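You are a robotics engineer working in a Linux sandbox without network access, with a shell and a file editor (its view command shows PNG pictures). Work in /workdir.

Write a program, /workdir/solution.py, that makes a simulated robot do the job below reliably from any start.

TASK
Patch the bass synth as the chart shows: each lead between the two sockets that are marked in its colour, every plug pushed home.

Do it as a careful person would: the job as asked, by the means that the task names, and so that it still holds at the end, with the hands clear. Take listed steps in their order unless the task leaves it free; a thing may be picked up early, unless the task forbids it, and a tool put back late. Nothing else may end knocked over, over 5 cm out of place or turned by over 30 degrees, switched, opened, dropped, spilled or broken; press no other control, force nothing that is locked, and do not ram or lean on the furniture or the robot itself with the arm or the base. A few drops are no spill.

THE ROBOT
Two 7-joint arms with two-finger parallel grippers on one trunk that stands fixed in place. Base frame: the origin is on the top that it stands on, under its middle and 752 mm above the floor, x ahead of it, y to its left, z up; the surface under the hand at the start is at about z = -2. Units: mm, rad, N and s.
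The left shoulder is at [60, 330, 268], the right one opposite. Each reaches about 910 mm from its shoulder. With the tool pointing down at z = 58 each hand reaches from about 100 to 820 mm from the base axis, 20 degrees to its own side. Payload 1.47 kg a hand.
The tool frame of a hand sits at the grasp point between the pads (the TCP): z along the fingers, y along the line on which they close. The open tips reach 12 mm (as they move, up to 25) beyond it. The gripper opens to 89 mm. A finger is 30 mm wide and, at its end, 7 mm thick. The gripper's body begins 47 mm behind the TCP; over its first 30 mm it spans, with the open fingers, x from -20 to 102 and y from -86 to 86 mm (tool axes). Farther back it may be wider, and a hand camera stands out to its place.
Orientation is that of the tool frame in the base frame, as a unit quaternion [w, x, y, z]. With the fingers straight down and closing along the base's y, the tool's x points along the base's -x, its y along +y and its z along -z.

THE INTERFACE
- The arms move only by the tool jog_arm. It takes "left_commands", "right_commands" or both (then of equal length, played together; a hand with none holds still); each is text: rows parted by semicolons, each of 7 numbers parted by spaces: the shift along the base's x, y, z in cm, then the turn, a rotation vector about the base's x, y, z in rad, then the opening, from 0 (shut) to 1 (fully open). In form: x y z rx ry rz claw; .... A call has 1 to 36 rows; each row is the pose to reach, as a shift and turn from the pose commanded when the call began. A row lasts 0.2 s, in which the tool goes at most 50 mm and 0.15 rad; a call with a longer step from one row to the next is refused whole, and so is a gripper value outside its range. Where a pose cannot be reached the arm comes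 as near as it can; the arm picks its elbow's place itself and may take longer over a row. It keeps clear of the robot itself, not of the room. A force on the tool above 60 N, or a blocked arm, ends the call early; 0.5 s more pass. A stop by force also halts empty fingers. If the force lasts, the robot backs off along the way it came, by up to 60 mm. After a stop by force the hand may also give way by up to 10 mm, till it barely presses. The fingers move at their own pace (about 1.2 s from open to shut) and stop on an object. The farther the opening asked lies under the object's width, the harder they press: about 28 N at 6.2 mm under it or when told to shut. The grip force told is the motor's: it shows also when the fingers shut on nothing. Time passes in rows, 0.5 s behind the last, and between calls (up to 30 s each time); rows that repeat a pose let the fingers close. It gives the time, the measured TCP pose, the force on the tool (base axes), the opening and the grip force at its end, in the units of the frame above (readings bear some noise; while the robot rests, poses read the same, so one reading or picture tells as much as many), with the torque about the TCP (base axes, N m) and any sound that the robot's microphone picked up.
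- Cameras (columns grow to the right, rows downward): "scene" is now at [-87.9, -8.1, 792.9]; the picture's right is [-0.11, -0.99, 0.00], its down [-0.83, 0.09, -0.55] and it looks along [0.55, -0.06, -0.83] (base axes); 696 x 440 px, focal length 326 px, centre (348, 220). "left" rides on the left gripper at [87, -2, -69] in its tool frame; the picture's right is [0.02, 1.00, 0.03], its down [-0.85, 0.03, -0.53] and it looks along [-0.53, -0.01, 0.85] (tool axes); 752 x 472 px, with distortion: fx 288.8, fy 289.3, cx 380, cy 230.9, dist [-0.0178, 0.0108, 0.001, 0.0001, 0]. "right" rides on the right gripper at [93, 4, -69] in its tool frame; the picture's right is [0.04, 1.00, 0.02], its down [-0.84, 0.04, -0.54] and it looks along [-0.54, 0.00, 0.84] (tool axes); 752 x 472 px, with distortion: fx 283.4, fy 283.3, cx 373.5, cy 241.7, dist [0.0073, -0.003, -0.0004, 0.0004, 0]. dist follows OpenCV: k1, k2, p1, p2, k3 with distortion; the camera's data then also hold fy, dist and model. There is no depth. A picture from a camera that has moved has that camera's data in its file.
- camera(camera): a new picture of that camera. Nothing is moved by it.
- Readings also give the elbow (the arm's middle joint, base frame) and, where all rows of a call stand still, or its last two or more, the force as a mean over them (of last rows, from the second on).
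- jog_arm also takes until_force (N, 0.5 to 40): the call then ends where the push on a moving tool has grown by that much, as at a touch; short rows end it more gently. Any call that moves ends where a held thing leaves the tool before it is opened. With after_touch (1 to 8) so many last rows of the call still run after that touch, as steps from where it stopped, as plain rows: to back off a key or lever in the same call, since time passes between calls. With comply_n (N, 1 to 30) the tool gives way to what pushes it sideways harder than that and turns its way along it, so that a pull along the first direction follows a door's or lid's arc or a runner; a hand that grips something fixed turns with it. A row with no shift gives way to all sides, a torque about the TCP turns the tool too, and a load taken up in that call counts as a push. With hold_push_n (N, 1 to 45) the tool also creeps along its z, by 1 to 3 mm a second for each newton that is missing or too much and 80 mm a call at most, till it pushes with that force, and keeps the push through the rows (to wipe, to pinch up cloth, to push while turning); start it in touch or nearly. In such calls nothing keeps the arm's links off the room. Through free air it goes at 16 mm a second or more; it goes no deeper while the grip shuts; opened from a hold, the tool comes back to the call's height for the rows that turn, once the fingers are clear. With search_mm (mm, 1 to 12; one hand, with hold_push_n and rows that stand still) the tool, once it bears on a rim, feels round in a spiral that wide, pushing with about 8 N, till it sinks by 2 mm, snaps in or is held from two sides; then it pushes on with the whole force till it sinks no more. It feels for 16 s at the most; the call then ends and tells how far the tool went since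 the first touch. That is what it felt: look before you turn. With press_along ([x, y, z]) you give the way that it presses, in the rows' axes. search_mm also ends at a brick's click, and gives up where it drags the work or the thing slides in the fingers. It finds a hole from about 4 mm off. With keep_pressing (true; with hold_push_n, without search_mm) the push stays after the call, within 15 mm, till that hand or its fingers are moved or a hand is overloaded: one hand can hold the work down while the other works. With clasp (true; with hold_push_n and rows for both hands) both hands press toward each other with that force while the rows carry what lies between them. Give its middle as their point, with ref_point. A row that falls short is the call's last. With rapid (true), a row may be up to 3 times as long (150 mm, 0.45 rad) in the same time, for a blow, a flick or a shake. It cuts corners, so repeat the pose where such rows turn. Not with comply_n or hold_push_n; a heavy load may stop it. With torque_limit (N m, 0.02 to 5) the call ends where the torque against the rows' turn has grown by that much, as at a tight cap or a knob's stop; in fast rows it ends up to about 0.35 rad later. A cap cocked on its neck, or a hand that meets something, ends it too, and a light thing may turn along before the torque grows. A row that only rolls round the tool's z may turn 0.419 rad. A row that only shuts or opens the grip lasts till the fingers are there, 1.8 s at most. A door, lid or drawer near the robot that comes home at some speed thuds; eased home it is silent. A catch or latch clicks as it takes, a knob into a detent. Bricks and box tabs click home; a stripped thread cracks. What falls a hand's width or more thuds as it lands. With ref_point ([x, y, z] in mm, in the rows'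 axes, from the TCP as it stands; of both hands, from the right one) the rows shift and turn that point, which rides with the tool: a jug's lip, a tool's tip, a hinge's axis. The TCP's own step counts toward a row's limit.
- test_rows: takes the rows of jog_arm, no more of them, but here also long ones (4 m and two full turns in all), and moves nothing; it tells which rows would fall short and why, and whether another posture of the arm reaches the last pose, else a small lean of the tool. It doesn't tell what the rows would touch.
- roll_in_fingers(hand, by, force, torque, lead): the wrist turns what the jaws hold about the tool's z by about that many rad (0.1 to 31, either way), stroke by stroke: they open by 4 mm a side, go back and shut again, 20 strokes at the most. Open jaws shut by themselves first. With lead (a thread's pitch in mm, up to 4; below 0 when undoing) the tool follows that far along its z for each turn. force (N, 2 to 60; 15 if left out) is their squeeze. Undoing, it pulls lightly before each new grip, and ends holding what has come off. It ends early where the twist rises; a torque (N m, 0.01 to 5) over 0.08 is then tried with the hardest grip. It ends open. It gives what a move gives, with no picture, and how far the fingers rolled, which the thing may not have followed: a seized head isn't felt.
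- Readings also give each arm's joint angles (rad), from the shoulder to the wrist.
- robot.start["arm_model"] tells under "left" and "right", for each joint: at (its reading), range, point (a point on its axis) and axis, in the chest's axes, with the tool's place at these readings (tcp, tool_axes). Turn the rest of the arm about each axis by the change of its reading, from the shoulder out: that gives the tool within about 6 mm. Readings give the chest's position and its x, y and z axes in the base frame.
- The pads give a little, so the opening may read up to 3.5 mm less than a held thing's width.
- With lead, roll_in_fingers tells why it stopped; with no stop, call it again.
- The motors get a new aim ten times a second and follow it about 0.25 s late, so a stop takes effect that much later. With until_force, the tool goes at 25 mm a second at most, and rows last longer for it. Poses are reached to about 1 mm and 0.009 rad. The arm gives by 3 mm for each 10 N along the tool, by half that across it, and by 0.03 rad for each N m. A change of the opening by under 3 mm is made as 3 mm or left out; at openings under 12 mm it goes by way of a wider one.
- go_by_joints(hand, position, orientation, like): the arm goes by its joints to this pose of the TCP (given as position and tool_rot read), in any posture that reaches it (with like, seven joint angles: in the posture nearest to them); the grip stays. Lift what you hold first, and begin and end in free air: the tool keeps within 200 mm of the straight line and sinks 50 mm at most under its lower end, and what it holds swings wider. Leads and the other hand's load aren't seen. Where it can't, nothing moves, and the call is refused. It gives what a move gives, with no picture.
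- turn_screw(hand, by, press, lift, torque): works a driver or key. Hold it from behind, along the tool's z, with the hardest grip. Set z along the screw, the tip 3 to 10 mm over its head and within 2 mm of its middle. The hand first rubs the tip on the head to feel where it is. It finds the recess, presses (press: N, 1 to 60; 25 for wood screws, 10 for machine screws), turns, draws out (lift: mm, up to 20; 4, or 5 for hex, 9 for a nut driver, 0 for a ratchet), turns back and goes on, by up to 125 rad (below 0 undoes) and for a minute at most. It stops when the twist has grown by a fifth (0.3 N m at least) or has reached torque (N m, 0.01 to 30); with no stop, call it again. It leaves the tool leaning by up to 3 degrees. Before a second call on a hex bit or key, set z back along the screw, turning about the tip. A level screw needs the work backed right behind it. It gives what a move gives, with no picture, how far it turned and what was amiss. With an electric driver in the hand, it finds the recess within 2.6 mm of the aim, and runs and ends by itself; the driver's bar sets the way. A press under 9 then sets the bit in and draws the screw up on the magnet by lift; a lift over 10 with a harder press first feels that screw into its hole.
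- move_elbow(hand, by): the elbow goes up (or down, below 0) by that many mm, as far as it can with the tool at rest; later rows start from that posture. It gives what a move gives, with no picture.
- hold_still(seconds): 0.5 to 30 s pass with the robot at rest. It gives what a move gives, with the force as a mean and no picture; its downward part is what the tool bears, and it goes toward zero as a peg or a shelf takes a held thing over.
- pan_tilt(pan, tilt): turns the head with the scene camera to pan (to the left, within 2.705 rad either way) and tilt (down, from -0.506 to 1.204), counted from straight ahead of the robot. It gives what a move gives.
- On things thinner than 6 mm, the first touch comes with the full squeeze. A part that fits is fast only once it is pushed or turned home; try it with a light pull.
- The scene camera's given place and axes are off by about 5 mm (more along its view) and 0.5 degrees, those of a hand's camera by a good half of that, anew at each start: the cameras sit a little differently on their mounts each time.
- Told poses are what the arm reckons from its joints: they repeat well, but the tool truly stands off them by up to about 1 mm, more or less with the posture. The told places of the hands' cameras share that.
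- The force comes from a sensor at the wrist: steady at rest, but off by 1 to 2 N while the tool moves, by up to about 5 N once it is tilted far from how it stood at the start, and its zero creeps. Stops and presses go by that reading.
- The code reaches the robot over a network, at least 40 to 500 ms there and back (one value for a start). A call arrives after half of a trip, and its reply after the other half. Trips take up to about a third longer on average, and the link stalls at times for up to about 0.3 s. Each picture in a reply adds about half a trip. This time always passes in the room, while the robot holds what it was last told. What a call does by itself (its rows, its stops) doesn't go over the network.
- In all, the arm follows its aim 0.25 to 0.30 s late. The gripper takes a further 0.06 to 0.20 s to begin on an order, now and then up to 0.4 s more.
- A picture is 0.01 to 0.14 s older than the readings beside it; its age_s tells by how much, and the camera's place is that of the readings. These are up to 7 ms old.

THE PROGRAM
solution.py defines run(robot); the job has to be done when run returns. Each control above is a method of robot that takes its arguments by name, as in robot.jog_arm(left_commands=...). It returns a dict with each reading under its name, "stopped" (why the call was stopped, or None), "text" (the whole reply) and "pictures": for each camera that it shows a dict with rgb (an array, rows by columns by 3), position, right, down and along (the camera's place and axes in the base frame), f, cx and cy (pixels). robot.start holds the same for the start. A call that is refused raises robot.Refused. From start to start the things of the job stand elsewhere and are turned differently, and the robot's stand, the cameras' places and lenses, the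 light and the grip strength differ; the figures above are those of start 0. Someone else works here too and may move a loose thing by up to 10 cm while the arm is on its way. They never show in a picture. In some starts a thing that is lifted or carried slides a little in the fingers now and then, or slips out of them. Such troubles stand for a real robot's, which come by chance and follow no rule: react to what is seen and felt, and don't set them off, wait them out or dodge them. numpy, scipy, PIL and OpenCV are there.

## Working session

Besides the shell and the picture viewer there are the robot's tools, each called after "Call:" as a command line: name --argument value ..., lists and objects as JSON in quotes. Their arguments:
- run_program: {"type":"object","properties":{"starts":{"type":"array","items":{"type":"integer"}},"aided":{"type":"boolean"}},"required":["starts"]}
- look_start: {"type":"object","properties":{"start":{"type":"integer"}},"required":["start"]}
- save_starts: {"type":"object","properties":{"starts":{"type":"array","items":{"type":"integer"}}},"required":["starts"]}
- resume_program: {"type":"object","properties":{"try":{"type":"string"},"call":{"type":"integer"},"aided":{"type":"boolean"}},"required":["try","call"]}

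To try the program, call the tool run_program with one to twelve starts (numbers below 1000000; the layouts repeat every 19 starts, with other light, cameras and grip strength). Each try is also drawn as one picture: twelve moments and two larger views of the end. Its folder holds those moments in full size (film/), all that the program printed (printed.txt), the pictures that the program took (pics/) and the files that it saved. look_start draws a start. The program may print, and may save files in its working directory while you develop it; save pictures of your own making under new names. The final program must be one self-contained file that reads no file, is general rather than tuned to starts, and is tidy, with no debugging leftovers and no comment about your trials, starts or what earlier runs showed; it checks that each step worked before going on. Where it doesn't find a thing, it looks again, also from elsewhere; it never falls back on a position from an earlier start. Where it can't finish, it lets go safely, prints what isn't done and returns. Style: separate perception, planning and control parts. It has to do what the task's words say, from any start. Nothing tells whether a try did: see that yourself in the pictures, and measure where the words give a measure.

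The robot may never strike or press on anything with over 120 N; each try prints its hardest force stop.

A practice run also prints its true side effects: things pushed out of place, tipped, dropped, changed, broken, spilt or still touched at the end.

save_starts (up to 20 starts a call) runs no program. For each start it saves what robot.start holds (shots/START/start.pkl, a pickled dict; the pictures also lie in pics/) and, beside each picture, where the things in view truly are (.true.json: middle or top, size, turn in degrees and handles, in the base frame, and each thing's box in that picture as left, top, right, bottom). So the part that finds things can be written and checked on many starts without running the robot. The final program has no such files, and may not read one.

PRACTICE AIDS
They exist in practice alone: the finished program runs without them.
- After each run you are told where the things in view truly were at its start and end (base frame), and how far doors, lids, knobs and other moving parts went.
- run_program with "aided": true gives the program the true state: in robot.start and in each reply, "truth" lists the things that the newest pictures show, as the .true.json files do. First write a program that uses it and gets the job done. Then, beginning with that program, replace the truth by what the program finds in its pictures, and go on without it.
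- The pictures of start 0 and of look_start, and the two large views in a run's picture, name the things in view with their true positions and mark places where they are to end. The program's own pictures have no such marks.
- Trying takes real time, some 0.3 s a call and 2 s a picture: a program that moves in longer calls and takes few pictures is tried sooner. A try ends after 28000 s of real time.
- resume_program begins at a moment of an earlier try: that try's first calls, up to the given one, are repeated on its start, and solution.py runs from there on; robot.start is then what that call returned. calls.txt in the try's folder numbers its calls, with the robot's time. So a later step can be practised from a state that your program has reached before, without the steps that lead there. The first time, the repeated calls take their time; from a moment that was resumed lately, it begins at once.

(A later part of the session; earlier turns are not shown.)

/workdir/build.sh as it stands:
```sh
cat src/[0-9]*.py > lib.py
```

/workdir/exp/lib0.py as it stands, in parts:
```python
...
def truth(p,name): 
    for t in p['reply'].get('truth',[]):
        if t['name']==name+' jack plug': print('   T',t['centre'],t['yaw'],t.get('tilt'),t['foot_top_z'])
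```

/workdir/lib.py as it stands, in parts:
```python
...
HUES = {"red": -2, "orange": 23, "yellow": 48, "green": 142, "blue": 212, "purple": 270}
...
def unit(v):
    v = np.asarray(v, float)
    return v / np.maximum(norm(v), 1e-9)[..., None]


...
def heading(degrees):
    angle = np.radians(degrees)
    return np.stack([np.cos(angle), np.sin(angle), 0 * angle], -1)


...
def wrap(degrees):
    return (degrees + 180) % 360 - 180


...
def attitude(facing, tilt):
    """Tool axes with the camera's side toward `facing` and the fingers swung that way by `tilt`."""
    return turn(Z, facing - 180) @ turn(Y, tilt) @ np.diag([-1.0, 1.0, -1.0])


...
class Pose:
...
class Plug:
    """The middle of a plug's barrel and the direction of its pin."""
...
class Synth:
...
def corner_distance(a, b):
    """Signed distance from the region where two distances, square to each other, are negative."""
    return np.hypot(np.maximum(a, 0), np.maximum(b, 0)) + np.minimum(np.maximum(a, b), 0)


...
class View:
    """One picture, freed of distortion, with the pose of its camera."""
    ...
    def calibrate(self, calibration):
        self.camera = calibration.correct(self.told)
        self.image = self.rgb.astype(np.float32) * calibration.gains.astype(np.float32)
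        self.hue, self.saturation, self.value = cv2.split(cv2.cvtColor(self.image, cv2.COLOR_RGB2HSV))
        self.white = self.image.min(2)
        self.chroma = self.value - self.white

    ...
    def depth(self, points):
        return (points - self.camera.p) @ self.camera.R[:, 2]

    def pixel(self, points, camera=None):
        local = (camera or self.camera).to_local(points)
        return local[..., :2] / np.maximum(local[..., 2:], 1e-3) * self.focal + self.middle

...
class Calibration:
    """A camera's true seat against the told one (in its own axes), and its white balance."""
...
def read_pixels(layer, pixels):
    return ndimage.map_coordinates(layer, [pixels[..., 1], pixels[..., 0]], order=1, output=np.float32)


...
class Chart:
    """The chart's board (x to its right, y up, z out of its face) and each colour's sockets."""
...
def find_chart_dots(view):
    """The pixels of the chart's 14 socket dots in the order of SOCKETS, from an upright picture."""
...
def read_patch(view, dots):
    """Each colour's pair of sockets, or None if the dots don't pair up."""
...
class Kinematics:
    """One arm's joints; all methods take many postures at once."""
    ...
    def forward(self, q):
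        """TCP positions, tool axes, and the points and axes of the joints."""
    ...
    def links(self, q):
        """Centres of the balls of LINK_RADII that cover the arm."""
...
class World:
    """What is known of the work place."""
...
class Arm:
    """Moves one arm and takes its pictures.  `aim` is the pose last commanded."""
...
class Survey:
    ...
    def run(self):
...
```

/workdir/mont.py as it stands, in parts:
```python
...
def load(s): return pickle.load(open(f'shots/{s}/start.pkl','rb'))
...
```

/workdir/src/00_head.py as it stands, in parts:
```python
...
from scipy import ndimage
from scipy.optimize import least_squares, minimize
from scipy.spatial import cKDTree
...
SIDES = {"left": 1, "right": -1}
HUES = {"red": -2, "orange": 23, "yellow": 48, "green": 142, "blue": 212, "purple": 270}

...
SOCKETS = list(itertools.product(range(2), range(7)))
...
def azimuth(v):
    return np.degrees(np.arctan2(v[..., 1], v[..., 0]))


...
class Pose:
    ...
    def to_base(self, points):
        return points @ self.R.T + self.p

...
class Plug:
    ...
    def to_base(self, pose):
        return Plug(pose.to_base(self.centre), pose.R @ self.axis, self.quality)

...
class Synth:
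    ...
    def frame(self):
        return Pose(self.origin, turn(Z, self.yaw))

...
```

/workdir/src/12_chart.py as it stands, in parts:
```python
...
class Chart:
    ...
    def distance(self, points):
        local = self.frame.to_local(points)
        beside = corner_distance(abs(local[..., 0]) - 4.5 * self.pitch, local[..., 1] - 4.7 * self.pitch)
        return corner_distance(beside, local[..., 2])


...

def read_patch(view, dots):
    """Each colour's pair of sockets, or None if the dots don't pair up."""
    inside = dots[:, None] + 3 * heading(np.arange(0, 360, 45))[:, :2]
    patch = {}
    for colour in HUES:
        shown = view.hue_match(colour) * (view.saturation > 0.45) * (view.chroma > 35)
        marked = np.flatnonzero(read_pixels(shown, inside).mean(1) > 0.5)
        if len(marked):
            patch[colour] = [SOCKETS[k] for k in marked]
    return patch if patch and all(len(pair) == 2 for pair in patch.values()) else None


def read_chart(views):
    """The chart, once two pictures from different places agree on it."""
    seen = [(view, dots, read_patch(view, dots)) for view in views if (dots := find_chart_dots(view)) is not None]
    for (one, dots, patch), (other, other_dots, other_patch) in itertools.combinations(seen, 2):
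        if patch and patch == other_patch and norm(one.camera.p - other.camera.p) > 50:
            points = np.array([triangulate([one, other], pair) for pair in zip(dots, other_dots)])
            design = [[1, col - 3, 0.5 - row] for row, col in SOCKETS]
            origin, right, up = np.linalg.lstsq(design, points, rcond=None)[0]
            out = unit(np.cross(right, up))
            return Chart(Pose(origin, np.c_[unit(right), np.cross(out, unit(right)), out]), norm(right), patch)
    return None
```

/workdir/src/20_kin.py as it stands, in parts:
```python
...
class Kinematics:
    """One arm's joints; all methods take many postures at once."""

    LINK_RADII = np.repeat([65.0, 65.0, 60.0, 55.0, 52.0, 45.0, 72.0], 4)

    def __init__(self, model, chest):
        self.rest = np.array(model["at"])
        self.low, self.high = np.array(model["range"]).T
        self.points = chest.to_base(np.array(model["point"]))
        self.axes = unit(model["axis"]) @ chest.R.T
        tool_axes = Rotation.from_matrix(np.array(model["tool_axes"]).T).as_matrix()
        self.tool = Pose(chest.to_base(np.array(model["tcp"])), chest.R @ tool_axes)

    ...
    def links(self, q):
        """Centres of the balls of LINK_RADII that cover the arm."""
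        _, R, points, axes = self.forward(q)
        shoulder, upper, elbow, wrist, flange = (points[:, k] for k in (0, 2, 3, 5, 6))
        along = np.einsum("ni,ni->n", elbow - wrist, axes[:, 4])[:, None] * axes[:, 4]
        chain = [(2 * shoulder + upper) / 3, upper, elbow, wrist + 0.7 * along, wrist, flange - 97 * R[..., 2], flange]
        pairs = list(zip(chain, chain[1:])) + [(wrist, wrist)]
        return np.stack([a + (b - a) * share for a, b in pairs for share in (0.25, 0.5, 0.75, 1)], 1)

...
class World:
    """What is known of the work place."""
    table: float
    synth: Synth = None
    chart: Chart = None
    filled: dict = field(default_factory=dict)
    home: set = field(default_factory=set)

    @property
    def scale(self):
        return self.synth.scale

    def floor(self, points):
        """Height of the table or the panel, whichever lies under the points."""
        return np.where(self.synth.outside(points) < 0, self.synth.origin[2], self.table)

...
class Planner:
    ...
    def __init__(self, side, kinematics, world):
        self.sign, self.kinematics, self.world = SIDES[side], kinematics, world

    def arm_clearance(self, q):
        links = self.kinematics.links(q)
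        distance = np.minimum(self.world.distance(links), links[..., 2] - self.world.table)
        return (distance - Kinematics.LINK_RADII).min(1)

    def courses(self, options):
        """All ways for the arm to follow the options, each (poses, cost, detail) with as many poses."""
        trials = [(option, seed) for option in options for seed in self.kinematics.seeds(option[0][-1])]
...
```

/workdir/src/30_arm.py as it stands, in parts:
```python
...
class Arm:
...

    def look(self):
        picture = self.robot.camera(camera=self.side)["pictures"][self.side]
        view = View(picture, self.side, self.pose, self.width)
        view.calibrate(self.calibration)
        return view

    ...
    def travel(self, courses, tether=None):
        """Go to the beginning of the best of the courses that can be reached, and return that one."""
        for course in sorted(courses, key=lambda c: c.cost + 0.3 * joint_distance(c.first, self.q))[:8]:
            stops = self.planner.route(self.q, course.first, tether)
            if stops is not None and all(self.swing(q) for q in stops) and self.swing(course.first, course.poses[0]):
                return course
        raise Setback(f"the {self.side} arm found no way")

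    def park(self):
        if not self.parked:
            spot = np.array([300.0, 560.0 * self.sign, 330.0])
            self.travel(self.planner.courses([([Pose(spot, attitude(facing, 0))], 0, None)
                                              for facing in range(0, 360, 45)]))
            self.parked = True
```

```bash
cd /workdir && cat runs/011_start1/log.txt | cut -c1-260; cat runs/011_start3/log.txt | cut -c1-300; ls runs/011_start3
```

```text
#1 3.3 r swing<travel<park<run [300.8, -559.7, 329.7] F [0.1, 0.0, 0.1] w 88.8 q [-0.7 -0.5 -0.   2.2 -0.   1.4 -2.3] dq 0.05  
#2 5.5 l swing<travel<view_chart<run [446.7, 57.2, 199.0] F [-0.2, 1.0, 0.2] w 88.8 q [ 0.3  0.8  0.1  1.1  0.4  2.1 -2.6] dq 0.04  
   pic v0003_view_chart
#4 7.7 l swing<travel<view_chart<run [441.4, 125.9, 214.2] F [-0.2, 0.5, 0.6] w 88.8 q [ 0.2  0.5 -0.   1.5  0.6  1.9 -2.6] dq 0.03  
   pic v0005_view_chart
#6 10.2 l swing<travel<view_panel<run [585.1, 119.1, 171.9] F [0.0, 0.7, 0.1] w 88.8 q [ 0.1  0.6  0.   1.4  0.5  1.5 -2.2] dq 0.01  
   pic v0007_view_panel
#8 11.9 l swing<travel<view_panel<run [517.7, 37.3, 205.9] F [-0.3, 0.2, 0.2] w 88.8 q [ 0.4  0.1  0.1  2.  -0.1  0.9 -2.8] dq 0.02  
   pic v0009_view_panel
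#10 18.2 l swing<travel<view_panel<run [514.6, 68.1, 220.8] F [-0.1, 0.4, 0.0] w 88.8 q [ 0.5  0.1 -0.1  2.   0.4  0.9  1.9] dq 0.08  
   pic v0011_view_panel
#12 20.1 l swing<travel<view_panel<run [473.5, -54.5, 209.5] F [0.2, 0.0, 0.3] w 88.8 q [ 0.9  0.5 -0.   1.4 -0.4  1.5  2.2] dq 0.02  
   pic v0013_view_panel
#14 22.2 l swing<travel<view_panel<run [414.5, 1.2, 181.9] F [-0.3, 0.0, 0.4] w 88.8 q [ 0.9  0.   0.   2.3 -0.8  0.9  1.9] dq 0.05  
   pic v0015_view_panel
#16 25.1 l swing<travel<park<run [299.3, 560.0, 330.0] F [-0.1, -0.3, 0.0] w 88.8 q [-0.8 -0.5 -0.   2.2 -0.   1.4  1.6] dq 0.01  ['the left upper arm leant on something, up to 5 N']
#17 28.1 r swing<travel<view_panel<run [585.1, -43.9, 172.6] F [-0.1, 0.0, 0.0] w 88.8 q [ 0.3  0.7  0.   1.3  0.5  1.4 -2.1] dq 0.02  
   pic v0018_view_panel
#19 30.7 r swing<travel<view_panel<run [518.9, 37.8, 205.5] F [0.0, -0.1, 0.0] w 88.8 q [ 0.6  0.3  0.1  1.8 -0.1  0.9 -2.6] dq 0.06  
   pic v0020_view_panel
#21 37.0 r swing<travel<view_panel<run [514.9, 8.0, 220.6] F [0.2, -0.2, -0.1] w 88.8 q [ 0.6  0.2 -0.1  1.9  0.3  0.9  2. ] dq 0.06  
   pic v0022_view_panel
#23 39.2 r swing<travel<view_panel<run [474.1, 131.0, 209.6] F [-0.2, 0.0, 0.1] w 88.8 q [ 1.   0.9 -0.1  0.9 -0.4  1.7  2.1] dq 0.02  
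   pic v0024_view_panel
#25 41.5 r swing<travel<view_panel<run [415.1, 75.0, 181.7] F [0.1, -0.5, 0.1] w 88.8 q [ 1.1  0.2  0.   2.  -0.8  1.   1.9] dq 0.03  
   pic v0026_view_panel
{'red': [(0, 0), (0, 3)], 'orange': [(0, 4), (1, 5)], 'yellow': [(1, 0), (1, 2)], 'green': [(0, 2), (1, 4)], 'blue': [(0, 5), (1, 6)], 'purple': [(0, 1), (1, 1)]}
#27 45.5 r swing<travel<run<run [418.0, -132.0, 259.0] F [-0.5, 0.3, 0.5] w 88.8 q [ 0.6 -0.1 -0.   2.  -0.2  1.4  2.3] dq 0.02  
   pic v0028_run
#29 46.9 r swing<travel<run<run [417.7, -212.3, 258.9] F [-0.1, 0.3, 0.1] w 88.8 q [ 0.6 -0.2 -0.1  2.2 -0.3  1.3  2.1] dq 0.08  
   pic v0030_run
#1 3.1 l swing<travel<park<run [299.2, 560.5, 329.8] F [0.1, 0.1, -0.1] w 88.8 q [-0.7 -0.5 -0.   2.2 -0.   1.4 -2.3] dq 0.05  
#2 6.3 r swing<travel<view_chart<run [459.3, -30.0, 200.1] F [0.0, -0.2, 0.1] w 88.8 q [ 0.4  1.   0.1  0.9  0.5  2.2 -2.5] dq 0.04  
   pic v0003_view_chart
#4 8.9 r swing<travel<view_chart<run [454.3, -98.4, 215.5] F [0.4, 0.3, -0.1] w 88.8 q [ 0.2  0.6  0.   1.4  0.6  1.9 -2.5] dq 0.01  
   pic v0005_view_chart
#6 12.2 r swing<travel<view_chart<run [476.2, -23.9, 244.9] F [0.0, -0.3, 0.1] w 88.8 q [ 0.3  0.7  0.1  1.2  0.7  2.  -2.3] dq 0.07  
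   pic v0007_view_chart
#8 15.3 r swing<travel<view_chart<run [495.5, -144.2, 245.7] F [0.1, 0.2, -0.3] w 88.8 q [ 0.1  0.9  0.1  0.8  0.4  2.3 -2.6] dq 0.09  
   pic v0009_view_chart
#10 18.5 r swing<travel<view_chart<run [491.8, -50.5, 275.3] F [0.3, 0.0, 0.2] w 88.8 q [ 0.2  0.7  0.1  1.1  0.7  2.  -2.3] dq 0.04  
   pic v0011_view_chart
calls.txt
film
film.png
log.txt
pics
printed.txt
solution.py
v0003_view_chart.pkl
v0005_view_chart.pkl
v0007_view_chart.pkl
v0009_view_chart.pkl
v0011_view_chart.pkl
```

```bash
cd /workdir && grep -h -B2 "leant\|REFUSED" runs/011_*/log.txt | cut -c1-260; grep -c leant runs/011_*/log.txt; cat > tl.py <<'E'
import pickle,cv2,numpy as np,sys
def tile(ims,cols,out,scale=1):
    h=max(i.shape[0] for i in ims); w=max(i.shape[1] for i in ims)
    ims=[np.pad(i,((0,h-i.shape[0]),(0,w-i.shape[1]),(0,0))) for i in ims]
    while len(ims)%cols: ims.append(np.zeros_like(ims[0]))
    im=np.vstack([np.hstack(ims[i:i+cols]) for i in range(0,len(ims),cols)])
    if scale!=1: im=cv2.resize(im,None,fx=scale,fy=scale,interpolation=cv2.INTER_CUBIC if scale>1 else cv2.INTER_AREA)
    cv2.imwrite(out,im[...,::-1])
def ld(f):
    if f.endswith('pkl'):
        d=pickle.load(open(f,'rb')); return np.array(d['pic']['rgb'] if 'pic' in d else d['rgb'],np.uint8)
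    return cv2.imread(f)[...,::-1]
if __name__=='__main__':
    ims=[]
    for f in sys.argv[3:]:
        i=ld(f).copy(); cv2.putText(i,'/'.join(f.split('/')[-2:]),(5,18),0,0.6,(255,0,255),2); ims.append(i)
    tile(ims,int(sys.argv[1]),'v/t.jpg',float(sys.argv[2]))
E
python3 tl.py 2 1 runs/011_start3/v0003*.pkl runs/011_start3/v0005*.pkl runs/011_start13/v0003*.pkl runs/011_start1/v0003*.pkl
```

```text
#14 22.2 l swing<travel<view_panel<run [414.5, 1.2, 181.9] F [-0.3, 0.0, 0.4] w 88.8 q [ 0.9  0.   0.   2.3 -0.8  0.9  1.9] dq 0.05  
   pic v0015_view_panel
#16 25.1 l swing<travel<park<run [299.3, 560.0, 330.0] F [-0.1, -0.3, 0.0] w 88.8 q [-0.8 -0.5 -0.   2.2 -0.   1.4  1.6] dq 0.01  ['the left upper arm leant on something, up to 5 N']
runs/011_start1/log.txt:1
runs/011_start13/log.txt:0
runs/011_start14/log.txt:0
runs/011_start3/log.txt:0
runs/011_start5/log.txt:0
runs/011_start7/log.txt:0
```

View /workdir/v/t.jpg

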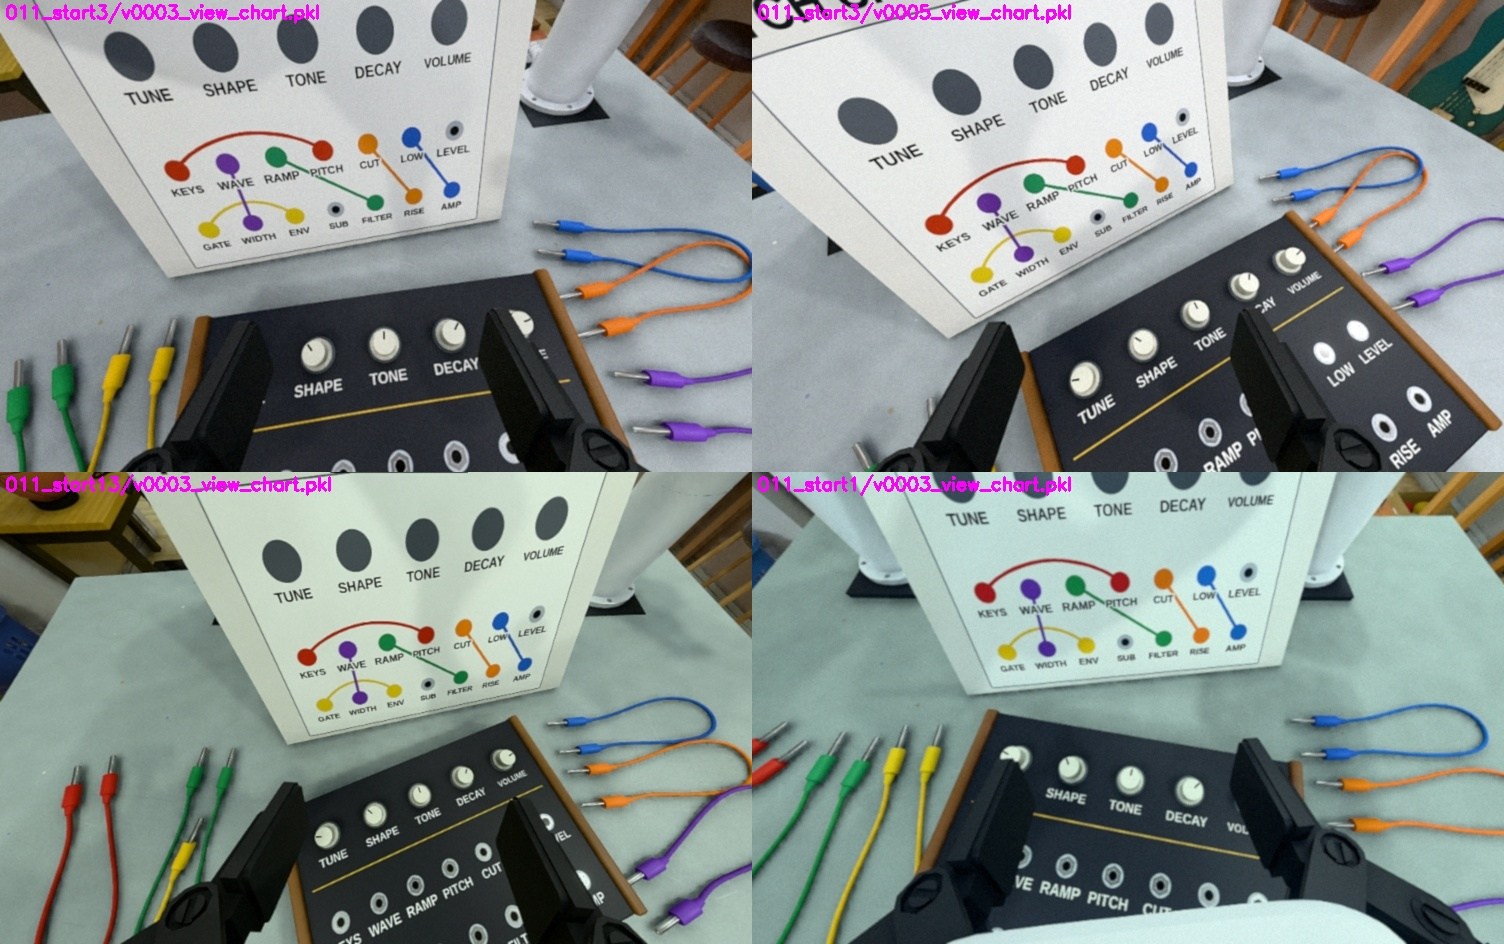

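View /workdir/runs/011_start1/film.png

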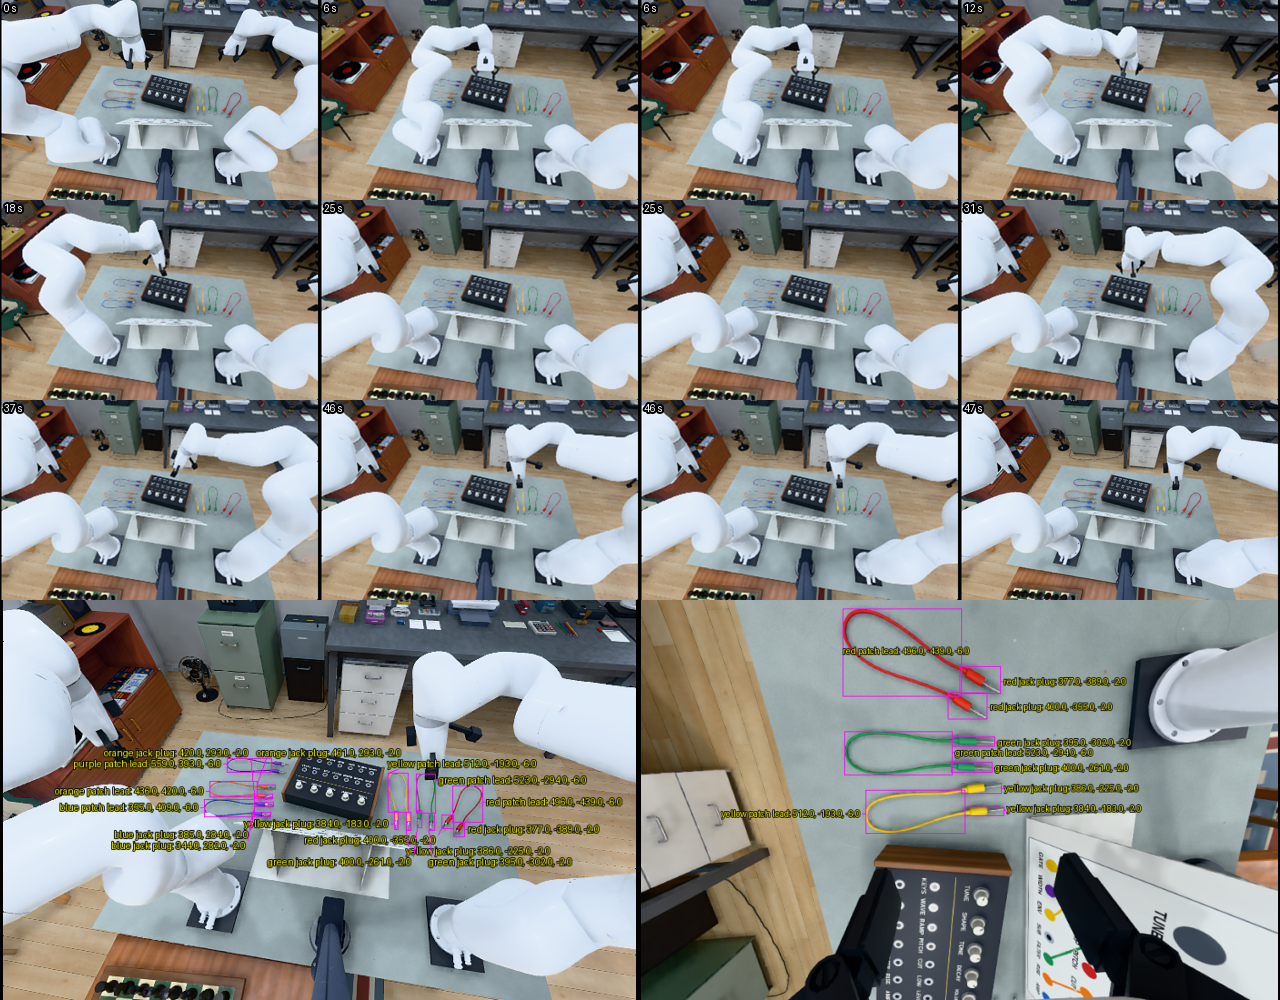

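```bash
cd /workdir && cat > off.py <<'E'
import pickle,glob,sys,time,subprocess
subprocess.run('sh build.sh',shell=True)
from lib import *
from tl import tile
np.set_printoptions(suppress=True, precision=1, linewidth=200)
def load(f):
    d=pickle.load(open(f,'rb'))
    v=View(d['pic'],d['side'],Pose(*d['tool']),d['width']); v.calibrate(Calibration(d['seat'],d['gains'])); v.d=d; v.name=f; v.truth=d['truth']
    return v
def world_of(v):
    d=v.d
    w=World(d['table'],d['synth'] and Synth(*d['synth']),d['chart'] and Chart(Pose(*d['chart'][:2]),*d['chart'][2:]),dict(d['filled']))
    return w
def start_of(k): return pickle.load(open(f'shots/{k}/start.pkl','rb'))
class Fake:
    class Refused(Exception): pass
    def __init__(s,k): s.start=start_of(k)
E
cat > t1.py <<'E'
from off import *
for f in sorted(glob.glob('runs/011_*/v*chart.pkl')):
    v=load(f); t=time.time(); d=find_chart_dots(v)
    print(f, None if d is None else read_patch(v,d) is not None, '%.2f'%(time.time()-t))
    if d is not None and read_patch(v,d) is None:
        print(np.c_[read_pixels(v.hue,d),100*read_pixels(v.saturation,d),read_pixels(v.chroma,d)].T)
E
python3 t1.py
```

```text
runs/011_start1/v0003_view_chart.pkl True 0.43
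runs/011_start1/v0005_view_chart.pkl True 0.35
runs/011_start13/v0003_view_chart.pkl False 0.33
[[ 11.5 268.8 145.6  11.2  33.8 214.7 134.6  53.7 268.9  53.6 146.4 145.9  33.7 213.8]
 [ 97.6  71.9  84.3 100.  100.   88.1  57.3 100.   72.1  99.1  55.   89.1 100.   89.6]
 [156.1  98.  101.7 145.  196.9 149.1   6.  180.9  96.1 187.6   4.4  95.  190.2 140.1]]
runs/011_start13/v0005_view_chart.pkl False 0.32
[[ 11.5 269.5 145.4  11.1  33.6 214.7 151.5  53.6 269.7  54.  152.4 146.   33.4 214.9]
 [ 98.6  70.1  86.   96.4 100.   87.3  73.6 100.   75.5 100.   93.5  87.1  99.4  87.6]
 [150.8  96.2 102.8 158.5 201.  150.7   6.4 165.2  92.9 170.    2.3  97.4 197.5 148.3]]
runs/011_start13/v0007_view_chart.pkl False 0.33
[[ 11.9 269.2 146.5  10.9  33.7 214.5 146.6  53.7 269.7  54.2 144.8 146.   33.8 214.7]
 [ 98.1  72.9  87.4  95.4  99.9  86.4  55.1  99.9  72.6  99.2  75.6  84.4  99.6  87.5]
 [165.7  98.6  99.5 167.2 210.3 159.5   7.  195.7  97.2 193.3   5.  108.  204.5 154.1]]
runs/011_start13/v0009_view_chart.pkl False 0.28
[[ 11.4 269.6 145.6  11.5  33.7 214.6 150.9  53.9 269.4  53.6 101.8 145.9  33.7 214.9]
 [ 98.4  72.   85.3  96.9 100.   87.6  80.6  99.8  76.4  99.7  33.3  88.5 100.   87.7]
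 [151.8  97.2 105.3 151.6 190.4 147.5   6.1 190.4  92.9 171.3   3.2  97.8 186.9 147.6]]
runs/011_start13/v0011_view_chart.pkl False 0.21
[[ 11.6 269.3 145.   11.1  33.8 215.1 157.1  54.2 269.4  54.1 150.8 144.9  33.7 214.1]
 [ 97.6  73.1  85.   97.2  99.6  86.7  71.7  99.5  74.2  99.9  65.9  87.4  99.5  88.5]
 [166.  100.2 113.1 176.7 221.2 164.1   8.7 206.3 100.1 204.9   4.9 104.  202.2 155. ]]
runs/011_start14/v0003_view_chart.pkl True 0.24
runs/011_start14/v0005_view_chart.pkl True 0.37
runs/011_start3/v0003_view_chart.pkl False 0.23
[[ 13.2 269.3 150.9  12.9  34.1 218.6 157.4  52.1 270.7  52.9 175.2 150.8  34.4 219.2]
 [ 96.8  65.6  76.4  95.2  96.8  85.5  38.4  96.9  65.9  97.   47.2  79.9  99.3  82.2]
 [149.8  93.5  90.  153.8 182.1 135.7   6.1 181.   90.3 180.    5.7  90.9 179.7 140.4]]
runs/011_start3/v0005_view_chart.pkl False 0.17
[[ 12.8 271.1 150.5  12.4  32.7 218.8 162.3  52.7 270.7  52.9 183.4 153.   34.2 218.8]
 [ 95.   69.   78.4  92.2  92.1  79.2  28.9  95.1  69.   96.9  44.1  79.6  99.9  82.3]
 [167.1  98.1 102.7 169.  205.4 157.6   6.8 200.4 101.8 193.6   5.9  92.8 197.5 154.6]]
runs/011_start3/v0007_view_chart.pkl False 0.35
[[ 13.3 269.3 151.1  11.6  32.7 218.8 179.9  52.6 270.8  53.2 172.2 150.4  32.9 218.3]
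 [ 94.2  65.5  78.1  95.6  94.   81.3  32.5  94.6  67.4  96.4  50.3  77.9  95.3  84.4]
 [162.  100.4  97.5 146.1 199.2 156.    7.  195.2  98.9 195.3   5.3 100.3 201.9 148.7]]
runs/011_start3/v0009_view_chart.pkl False 0.23
[[ 13.5 270.  152.1  12.   32.5 219.4 165.9  52.4 271.3  53.4 192.1 151.4  34.6 219.1]
 [ 95.7  64.3  81.8  95.8  91.5  79.2  25.9  95.8  65.6  97.4  35.8  77.6  98.7  80.7]
 [173.5 106.6  96.7 158.6 211.9 164.    6.9 209.1 102.8 186.4   6.1 104.7 206.5 162.8]]
runs/011_start3/v0011_view_chart.pkl False 0.39
[[ 12.7 271.1 152.2  11.6  32.5 218.3 170.9  52.3 270.4  52.1 210.  152.7  33.4 218.6]
 [ 96.   64.4  79.2  94.6  92.6  80.7  41.6  95.6  66.6  96.7  91.8  81.6 100.   83.5]
 [155.2  94.8  91.  149.3 192.5 150.    7.6 186.   92.8 188.7   6.   90.2 180.4 138. ]]
runs/011_start5/v0003_view_chart.pkl True 0.11
runs/011_start5/v0005_view_chart.pkl True 0.21
runs/011_start7/v0003_view_chart.pkl True 0.35
runs/011_start7/v0005_view_chart.pkl True 0.25
```

```bash
cd /workdir && cat > t1.py <<'E'
from off import *
def plugs(truth):
    for t in truth:
        if 'plug' in t['name']: yield t
print(start_of(0).keys()); 
import json
v=load('runs/011_start1/v0003_view_chart.pkl'); print(v.truth[:2] if isinstance(v.truth,list) else v.truth)
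print(glob.glob('shots/0/pics/*'))
print(open(glob.glob('shots/0/pics/*scene*true.json')[0]).read()[:600])
E
python3 t1.py
```

```text
dict_keys(['stopped', 'text', 'time_s', 'left_position', 'left_tool_rot', 'left_force', 'left_moment', 'left_gripper_width', 'left_finger_force', 'left_joint angles', 'left_elbow', 'right_position', 'right_tool_rot', 'right_force', 'right_moment', 'right_gripper_width', 'right_finger_force', 'right_joint angles', 'right_elbow', 'chest position', 'chest axes', 'head pan, tilt', 'pictures', 'arm_model'])
[{'name': 'red patch lead', 'centre': [496.0, -439.0, -6.0], 'corners': [[551.0, -496.0, -7.0], [571.0, -465.0, -6.0], [426.0, -374.0, -2.0], [404.0, -408.0, -2.0]], 'top_z': -2.0}, {'name': 'red jack plug', 'centre': [377.0, -389.0, -2.0], 'size': [14.0, 14.0, 69.0], 'yaw': -124.0, 'tilt': 90, 'foot_top_z': [-12.0, 8.0]}]
['shots/0/pics/000_scene.png', 'shots/0/pics/000_left.json', 'shots/0/pics/000_left.png', 'shots/0/pics/000_scene.json', 'shots/0/pics/000_scene.true.json', 'shots/0/pics/000_right.true.json', 'shots/0/pics/000_right.png', 'shots/0/pics/000_left.true.json', 'shots/0/pics/000_right.json']
{"time_s": 0.0, "things": [{"name": "red patch lead", "centre": [561.0, -459.0, 4.0], "corners": [[494.0, -528.0, 5.0], [636.0, -433.0, 2.0], [616.0, -403.0, 9.0], [472.0, -494.0, 5.0]], "top_z": 9.0, "box": [445, 160, 495, 198]}, {"name": "red jack plug", "centre": [467.0, -547.0, 5.0], "size": [14.0, 14.0, 70.0], "yaw": -56.0, "tilt": 90, "foot_top_z": [-4.0, 14.0], "box": [494, 190, 515, 205]}, {"name": "red jack plug", "centre": [444.0, -513.0, 5.0], "size": [14.0, 14.0, 70.0], "yaw": -56.0, "tilt": 90, "foot_top_z": [-4.0, 14.0], "box": [486, 196, 507, 212]}, {"name": "yellow patch lead",
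```

```bash
cd /workdir && cat >> off.py <<'E'
import json
def true_plugs(truth,scale=None):
    out=[]
    for t in truth or []:
        if 'plug' in t['name']:
            s=scale or t['size'][2]/70
            a=heading(t['yaw']-90.) if t.get('tilt',0)>80 else -Z
            out.append((t['name'].split()[0],Plug(np.array(t['centre'])-9*s*a,a),t.get('tilt',0)))
    return out
def start_truth(k): return json.load(open(f'shots/{k}/pics/000_scene.true.json'))['things']
E
cat > t1.py <<'E'
from off import *
for k in range(20):
    s=start_of(k); row=[]
    for cam in ('scene','left','right'):
        v=View(s['pictures'][cam]); h={}
        for c,p,_ in true_plugs(start_truth(k)):
            px=v.pixel(p.centre).round().astype(int)
            if 0<=px[0]<v.rgb.shape[1] and 0<=px[1]<v.rgb.shape[0] and v.saturation[px[1],px[0]]>0.5 and v.chroma[px[1],px[0]]>50: h.setdefault(c,[]).append(wrap(v.hue[px[1],px[0]]-100)+100)
        row.append(' '.join('%4.0f'%np.mean(h[c]) if c in h else '   .' for c in list(HUES)[:5]))
    print('%2d'%k,' | '.join(row))
for k in (1,3,5,7,13,14):
    v=load(f'runs/011_start{k}/v0003_view_chart.pkl'); d=find_chart_dots(v)
    print(k,v.side,(wrap(read_pixels(v.hue,d)-100)+100)[[0,4,7,2,5,1]])
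E
python3 t1.py
```

```text
 0    6   29   51  145  217 |    .   25   45  141  215 |    5    .   51  150    .
 1   -0   24   50  148  219 |    .   31   56  148  217 |    .    .    .    .    .
 2    .   33   67    .  212 |    4   25   42  135  213 |    6   26   48  147  220
 3    3   25   49  138  214 |    .   24   48  138  213 |    5   25   48  142  217
 4    .   23   49    .  217 |   -5   18   46  137  215 |   -5    .   49  136    .
 5  -10    .    .    .    . |    0   23   48  144  217 |   -3   22   51  138  211
 6    5   27   52  139  215 |    .   26   48  140  218 |    .    .    .    .    .
 7    .   24    .  134  210 |    .   21   46  135  210 |    1    .   46  140    .
 8    .   24   50    .  212 |   -3   17   43  134  215 |    .    .    .    .    .
 9   -1   20   43  145  220 |    .   32   56  149  218 |    4   24   46  153  224
10    .   21    .    .  218 |    .   24   47  144  220 |   -1   21   43  134  213
11    8   30   51  145  216 |    .   30   29    .  220 |    2   29   49  141  215
12    7   27   47  135  216 |    5   22   45  129  212 |    8   25   47  129  213
13    1    .   50  135  211 |    .   24   47  135  212 |    6   30   51  140  214
14    2   23   47  141  218 |    .   28   52  142  215 |    1   24   47  136  214
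15    .   27   53  157  220 |    4   23   46  150  221 |    2    .   53  147    .
16   -2   23   48  133  209 |    .   21    .    .  212 |   -1   18   41  138    .
17    7   26   45  132  211 |    .   22   45  136  216 |    7   29   54  140  217
18    4   25   48  137  216 |    .   28   46  142  219 |   -0   24   46  142    .
19    4   26   48  138  214 |   -3   21   45  138  214 |    5   28   50  140  214
1 left [ -2.3  30.6  54.  148.6 212.  260.1]
3 right [ 13.2  34.1  52.1 150.9 218.6 269.3]
5 right [ 26.9  29.7  52.4 142.5 211.  257.4]
7 right [  5.4  29.6  48.9 148.  214.5 269.6]
13 right [ 11.5  33.8  53.7 145.6 214.7 268.8]
14 left [  7.4  33.1  53.8 147.1 212.6 265.3]
```

```bash
cd /workdir && python3 - <<'E'
import re
s=open('src/12_chart.py').read()
a=s.index('def read_patch'); b=s.index('def read_chart')
s=s[:a]+'''def read_patch(view, dots):
    """Each colour's pair of sockets, or None if the dots don't pair up."""
    inside = dots[:, None] + 3 * heading(np.arange(0, 360, 45))[:, :2]
    inks = np.stack([read_pixels(view.image[..., k], inside).mean(1) for k in range(3)], 1)
    hue, saturation, value = cv2.cvtColor(inks[None], cv2.COLOR_RGB2HSV)[0].T
    marked = np.flatnonzero((saturation > 0.4) & (saturation * value > 35))
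    names = 2 * list(HUES)
    pairs = {}
    for dot, name in zip(*linear_sum_assignment(wrap(hue[marked, None] - [HUES[n] for n in names]) ** 2)):
        pairs.setdefault(names[name], []).append(marked[dot])
    if not pairs or any(len(pair) != 2 or abs(wrap(np.ptp(hue[pair]))) > 9 for pair in pairs.values()):
        return None
    return {colour: [SOCKETS[k] for k in pair] for colour, pair in pairs.items()}


'''+s[b:]
open('src/12_chart.py','w').write(s)
s=open('src/00_head.py').read()
s=s.replace('import least_squares, minimize','import least_squares, linear_sum_assignment, minimize')
s=s.replace('HUES = {"red": -2, "orange": 23, "yellow": 48, "green": 142, "blue": 212, "purple": 270}','HUES = {"red": 2, "orange": 25, "yellow": 48, "green": 141, "blue": 215, "purple": 270}')
open('src/00_head.py','w').write(s)
E
cat > t1.py <<'E'
from off import *
for k in (1,3,5,7,13,14):
    vs=[load(f) for f in sorted(glob.glob(f'runs/011_start{k}/v*chart.pkl'))]
    c=read_chart(vs); print(k,c.frame.p,c.pitch,azimuth(c.frame.R[:,2]),np.degrees(np.arcsin(c.frame.R[2,2])),len(c.patch))
    if k in (1,3):
        s=start_of(k); v=View(s['pictures']['scene']); im=cv2.resize(v.rgb,None,fx=2,fy=2,interpolation=cv2.INTER_CUBIC)
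        P=c.frame.to_base(np.array([[-4.5,-1.8,0],[4.5,-1.8,0],[4.5,4.7,0],[-4.5,4.7,0]])*c.pitch); print(P)
        cv2.polylines(im,[(v.pixel(P)*2).astype(np.int32)],True,(255,0,255),1)
        for side in SIDES:
            a=Arm(Fake(k),side,World(0))
            _,R,pts,ax=a.kinematics.forward(a.q[None]); print(side,a.q,'\n',pts[0],'\n',ax[0].round(2).tolist())
            for p,r in zip(a.kinematics.links(a.q[None])[0],Kinematics.LINK_RADII):
                cv2.circle(im,tuple((v.pixel(p)*2).astype(int).tolist()),int(2*r*v.focal[0]/v.depth(p)),(255,0,0),1)
            for d in (-120,-60,60,120):
                cv2.circle(im,tuple((v.pixel(pts[0,1]+d*ax[0,1])*2).astype(int).tolist()),4,(0,200,0) if d>0 else (0,0,255),-1)
        cv2.imwrite(f'v/a{k}.jpg',im[...,::-1])
E
python3 t1.py
```

```text
1 [240.9  40.5  75.6] 47.182903337092355 5.260201611513256 30.456559208569136 6
[[ 304.8 -165.4   -0.6]
 [ 262.4  257.1    5.4]
 [ 108.1  237.9  269.7]
 [ 150.5 -184.6  263.8]]
left [ 1.  -0.4 -0.5  2.1 -0.2  1.4 -2.6] 
 [[ 59.9 330.  268.1]
 [ 59.9 330.  268.1]
 [ -5.4 422.3 538.4]
 [ 39.7 402.  556.2]
 [350.  237.8 564.8]
 [350.  237.8 564.8]
 [415.6 199.7 467.7]] 
 [[0.0, 0.0, -1.0], [0.82, 0.58, 0.0], [0.22, -0.31, -0.92], [0.46, 0.87, -0.18], [-0.85, 0.49, 0.19], [0.5, 0.86, 0.0], [0.0, -0.0, 1.0]]
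right [-0.7  0.7  1.   1.4 -0.6  1.4 -2.8] 
 [[  59.9 -330.   268.1]
 [  59.9 -330.   268.1]
 [ 205.8 -452.9  490.6]
 [ 250.5 -431.7  472.8]
 [ 593.3 -356.2  463.6]
 [ 593.3 -356.2  463.6]
 [ 665.  -330.7  366.6]] 
 [[0.0, 0.0, 1.0], [0.64, 0.76, 0.0], [0.5, -0.42, 0.76], [-0.16, 0.81, 0.56], [0.92, 0.33, -0.21], [-0.34, 0.94, -0.0], [0.0, -0.0, -1.0]]
3 [270.4 -61.1  84.7] 47.05913622254146 4.135004227358198 30.086217718343644 6
[[ 326.5 -270.7   14.2]
 [ 299.1  152.     8.6]
 [ 145.9  145.5  273.3]
 [ 173.2 -277.1  278.8]]
left [ 0.8 -0.3 -0.2  2.1 -0.1  1.3 -2.5] 
 [[ 60.2 329.9 267.9]
 [ 60.2 329.9 267.9]
 [  3.9 392.  548.7]
 [ 44.1 361.5 563.5]
 [319.6 144.8 543.5]
 [319.6 144.8 543.5]
 [379.1  96.9 446.8]] 
 [[0.0, 0.0, -1.0], [0.74, 0.67, 0.0], [0.19, -0.21, -0.96], [0.62, 0.79, -0.05], [-0.75, 0.6, 0.28], [0.63, 0.78, -0.0], [-0.0, 0.0, 1.0]]
right [ 1.5 -0.9 -0.8  2.1 -0.6  1.7 -2.3] 
 [[  60.  -330.1  267.9]
 [  60.  -330.1  267.9]
 [  37.8 -560.   448.2]
 [  76.  -540.1  478.3]
 [ 326.  -325.3  599.3]
 [ 326.  -325.3  599.3]
 [ 376.9 -268.3  502.5]] 
 [[0.0, 0.0, 1.0], [-1.0, 0.1, 0.0], [-0.08, -0.78, 0.62], [-0.68, 0.49, 0.54], [0.66, 0.73, 0.17], [-0.74, 0.67, 0.0], [0.0, 0.0, -1.0]]
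5 [255.5 -20.5  85.8] 47.055405466676575 11.825293056118955 30.79150776723859 6
7 [274.6  -9.4  86.8] 46.46184689598522 -4.402692516753318 29.014613570186413 6
13 [284.1 -16.1  79.3] 48.09852586125887 11.89167723896364 32.38445339874012 6
14 [264.8 -31.3  79.1] 47.57625978340255 0.6055311640112243 29.29258316621107 6
```

View /workdir/v/a1.jpg

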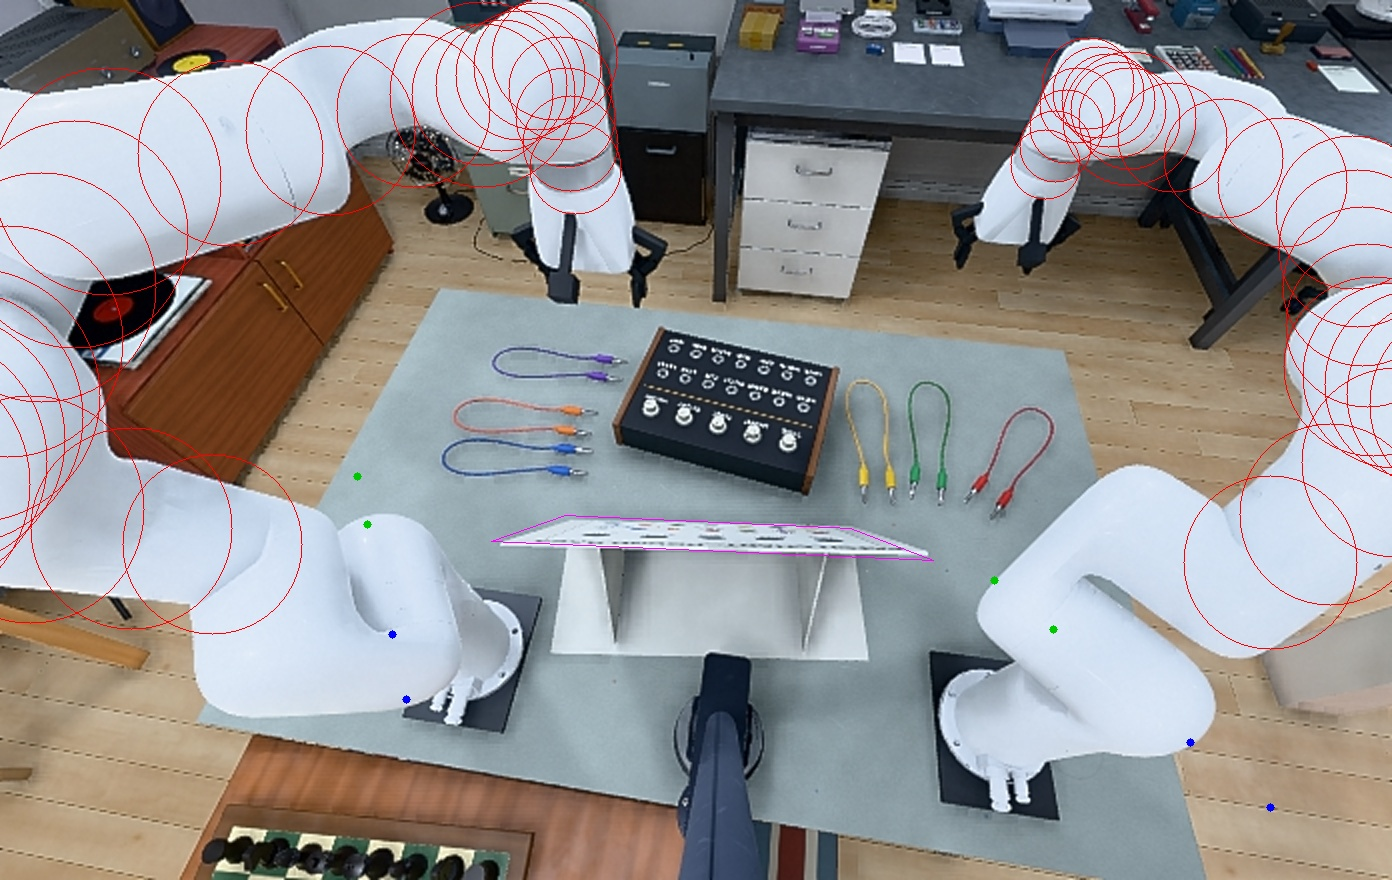

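```bash
cd /workdir && python3 - <<'E'
s=open('src/20_kin.py').read()
s=s.replace('''    LINK_RADII = np.repeat([65.0, 65.0, 60.0, 55.0, 52.0, 45.0, 72.0], 4)
''','''    LINK_RADII = np.repeat([65.0, 65.0, 60.0, 55.0, 52.0, 45.0, 72.0, 46.0], 4)
''')
s=s.replace('''        pairs = list(zip(chain, chain[1:])) + [(wrist, wrist)]
''','''        housing = shoulder - 88 * np.sign(shoulder[:, 1:2]) * axes[:, 1]
        rise = unit(upper - shoulder)
        pairs = list(zip(chain, chain[1:])) + [(wrist, wrist), (housing - 45 * rise, housing + 135 * rise)]
''')
s=s.replace('''    home: set = field(default_factory=set)
''','''    home: set = field(default_factory=set)
''')
s=s.replace('''        self.sign, self.kinematics, self.world = SIDES[side], kinematics, world

    def arm_clearance(self, q):
        links = self.kinematics.links(q)
        distance = np.minimum(self.world.distance(links), links[..., 2] - self.world.table)
        return (distance - Kinematics.LINK_RADII).min(1)
''','''        self.sign, self.kinematics, self.world = SIDES[side], kinematics, world
        self.other_arm = None

    def arm_clearance(self, q):
        links = self.kinematics.links(q)
        distance = np.minimum(self.world.distance(links), links[..., 2] - self.world.table)
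        distance = np.minimum(distance, cKDTree(self.other_arm.skeleton()).query(links)[0] - 95)
        return (distance - Kinematics.LINK_RADII).min(1)
''')
open('src/20_kin.py','w').write(s)
s=open('src/12_chart.py').read()
s=s.replace("return corner_distance(beside, local[..., 2])","return corner_distance(beside, abs(local[..., 2] + 2) - 2)")
open('src/12_chart.py','w').write(s)
s=open('src/30_arm.py').read()
s=s.replace('''    def look(self):''','''    def skeleton(self):
        """Points along the middle of the arm and its hand."""
        hand = self.pose.to_base(np.array([[0, 0, -30], [40, 0, -90]]))
        return np.concatenate([self.kinematics.links(self.q[None])[0], hand])

    def look(self):''')
a=s.index('    def park(self):')
s=s[:a]+'''    def park(self):
        """Draw the arm back to its own side, as far out as there is room."""
        if not self.parked:
            self.travel(self.planner.courses([
                ([Pose(np.array([340.0, out * self.sign, 340.0]), attitude(facing, 0))], -out / 300, None)
                for out in (540, 470, 400, 330) for facing in range(0, 360, 60)]))
            self.parked = True


def both_arms(robot, world):
    left, right = (Arm(robot, side, world) for side in SIDES)
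    left.planner.other_arm, right.planner.other_arm = right, left
    return [left, right]
'''
open('src/30_arm.py','w').write(s)
E
cat > t1.py <<'E'
from off import *
for k in (1,3,5,7,13,14):
    vs=[load(f) for f in sorted(glob.glob(f'runs/011_start{k}/v*chart.pkl'))]
    w=world_of(vs[0]); w.chart=read_chart(vs)
    arms=both_arms(Fake(k),w)
    for a in arms:
        print(k,a.side,'start clearance',a.planner.arm_clearance(a.q[None]), 'q1 sweep',a.planner.arm_clearance(np.array([[q1,q2,0,2,0,1,0] for q2 in (-0.4,0.9) for q1 in (-0.8,-0.6,-0.4,-0.2,0,0.3,0.6,0.9)])))
print(a.kinematics.low,a.kinematics.high)
for x in (255,300,350):
    c=np.array([x,-400,20.]); print([ (c.last,c.cost) for c in a.planner.courses([([Pose(c,attitude(-90,0))],0,None)])])
E
python3 t1.py
```

```text
1 left start clearance [65.8] q1 sweep [-25.5 -38.7 -42.5 -30.  -13.   13.3  38.5  61.8 -72.6 -72.6 -72.6 -72.6 -72.6 -72.6 -92.4 -72.6]
1 right start clearance [25.8] q1 sweep [ 29.4  23.8  25.3  33.4  46.4  70.7  97.  107.7 -72.6 -72.6 -72.6 -72.6 -72.6 -72.6 -76.8 -72.6]
3 left start clearance [135.6] q1 sweep [ 63.2  58.7  56.2  59.8  68.9  89.8 115.1 141.4 -72.7 -72.7 -72.7 -72.7 -72.7 -72.7 -76.9 -72.7]
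3 right start clearance [144.5] q1 sweep [-11.2   1.3  16.   32.3  49.6  75.7  68.4   4.8 -72.8 -72.8 -72.8 -72.8 -72.8 -72.8 -77.  -72.8]
5 left start clearance [91.9] q1 sweep [ 40.5  32.1  26.6  24.9  29.3  46.5  70.5  55.  -72.8 -72.8 -72.8 -72.8 -72.8 -72.8 -83.9 -72.8]
5 right start clearance [110.7] q1 sweep [  5.9  16.5  29.8  45.2  61.9  88.1  56.9  -5.1 -72.8 -72.8 -72.8 -72.8 -72.8 -72.8 -78.2 -72.8]
7 left start clearance [135.3] q1 sweep [ 27.4  30.   38.9  52.3  68.4  94.4 120.3 144.2 -72.5 -72.5 -72.5 -72.5 -72.5 -72.5 -72.5 -72.5]
7 right start clearance [24.7] q1 sweep [   6.3    4.     9.9   21.9   37.4   43.5  -62.6  -76.2  -72.5  -72.5  -72.5  -72.5  -72.5 -111.9  -76.7  -72.5]
13 left start clearance [104.9] q1 sweep [ 35.3  27.1  22.3  24.3  32.9  54.   79.5 105.8 -72.7 -72.7 -72.7 -72.7 -72.7 -72.7 -76.9 -72.7]
13 right start clearance [167.] q1 sweep [ 26.   36.9  50.3  65.7  82.5 108.7  69.7   3.5 -72.7 -72.7 -72.7 -72.7 -72.7 -72.7 -72.7 -72.7]
14 left start clearance [135.] q1 sweep [ 35.   30.1  31.1  38.6  51.1  75.   88.8  17.8 -72.8 -72.8 -72.8 -72.8 -72.8 -76.9 -80.9 -72.8]
14 right start clearance [113.8] q1 sweep [-20.3 -11.4   3.3  20.   37.5  63.5  87.5  49.4 -72.7 -72.7 -72.7 -72.7 -72.7 -72.7 -72.7 -72.7]
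[-3.1 -2.  -3.1 -0.1 -3.1 -1.7 -3.1] [3.1 2.1 3.1 3.2 3.1 3.1 3.1]
[]
[(array([-0.3, -0.2, -0. ,  3. , -0. ,  0.3,  1.3]), np.float64(2.22690034254971))]
[(array([-0.2, -0.1, -0. ,  2.9, -0. ,  0.3,  1.3]), np.float64(1.4458305295635023))]
```

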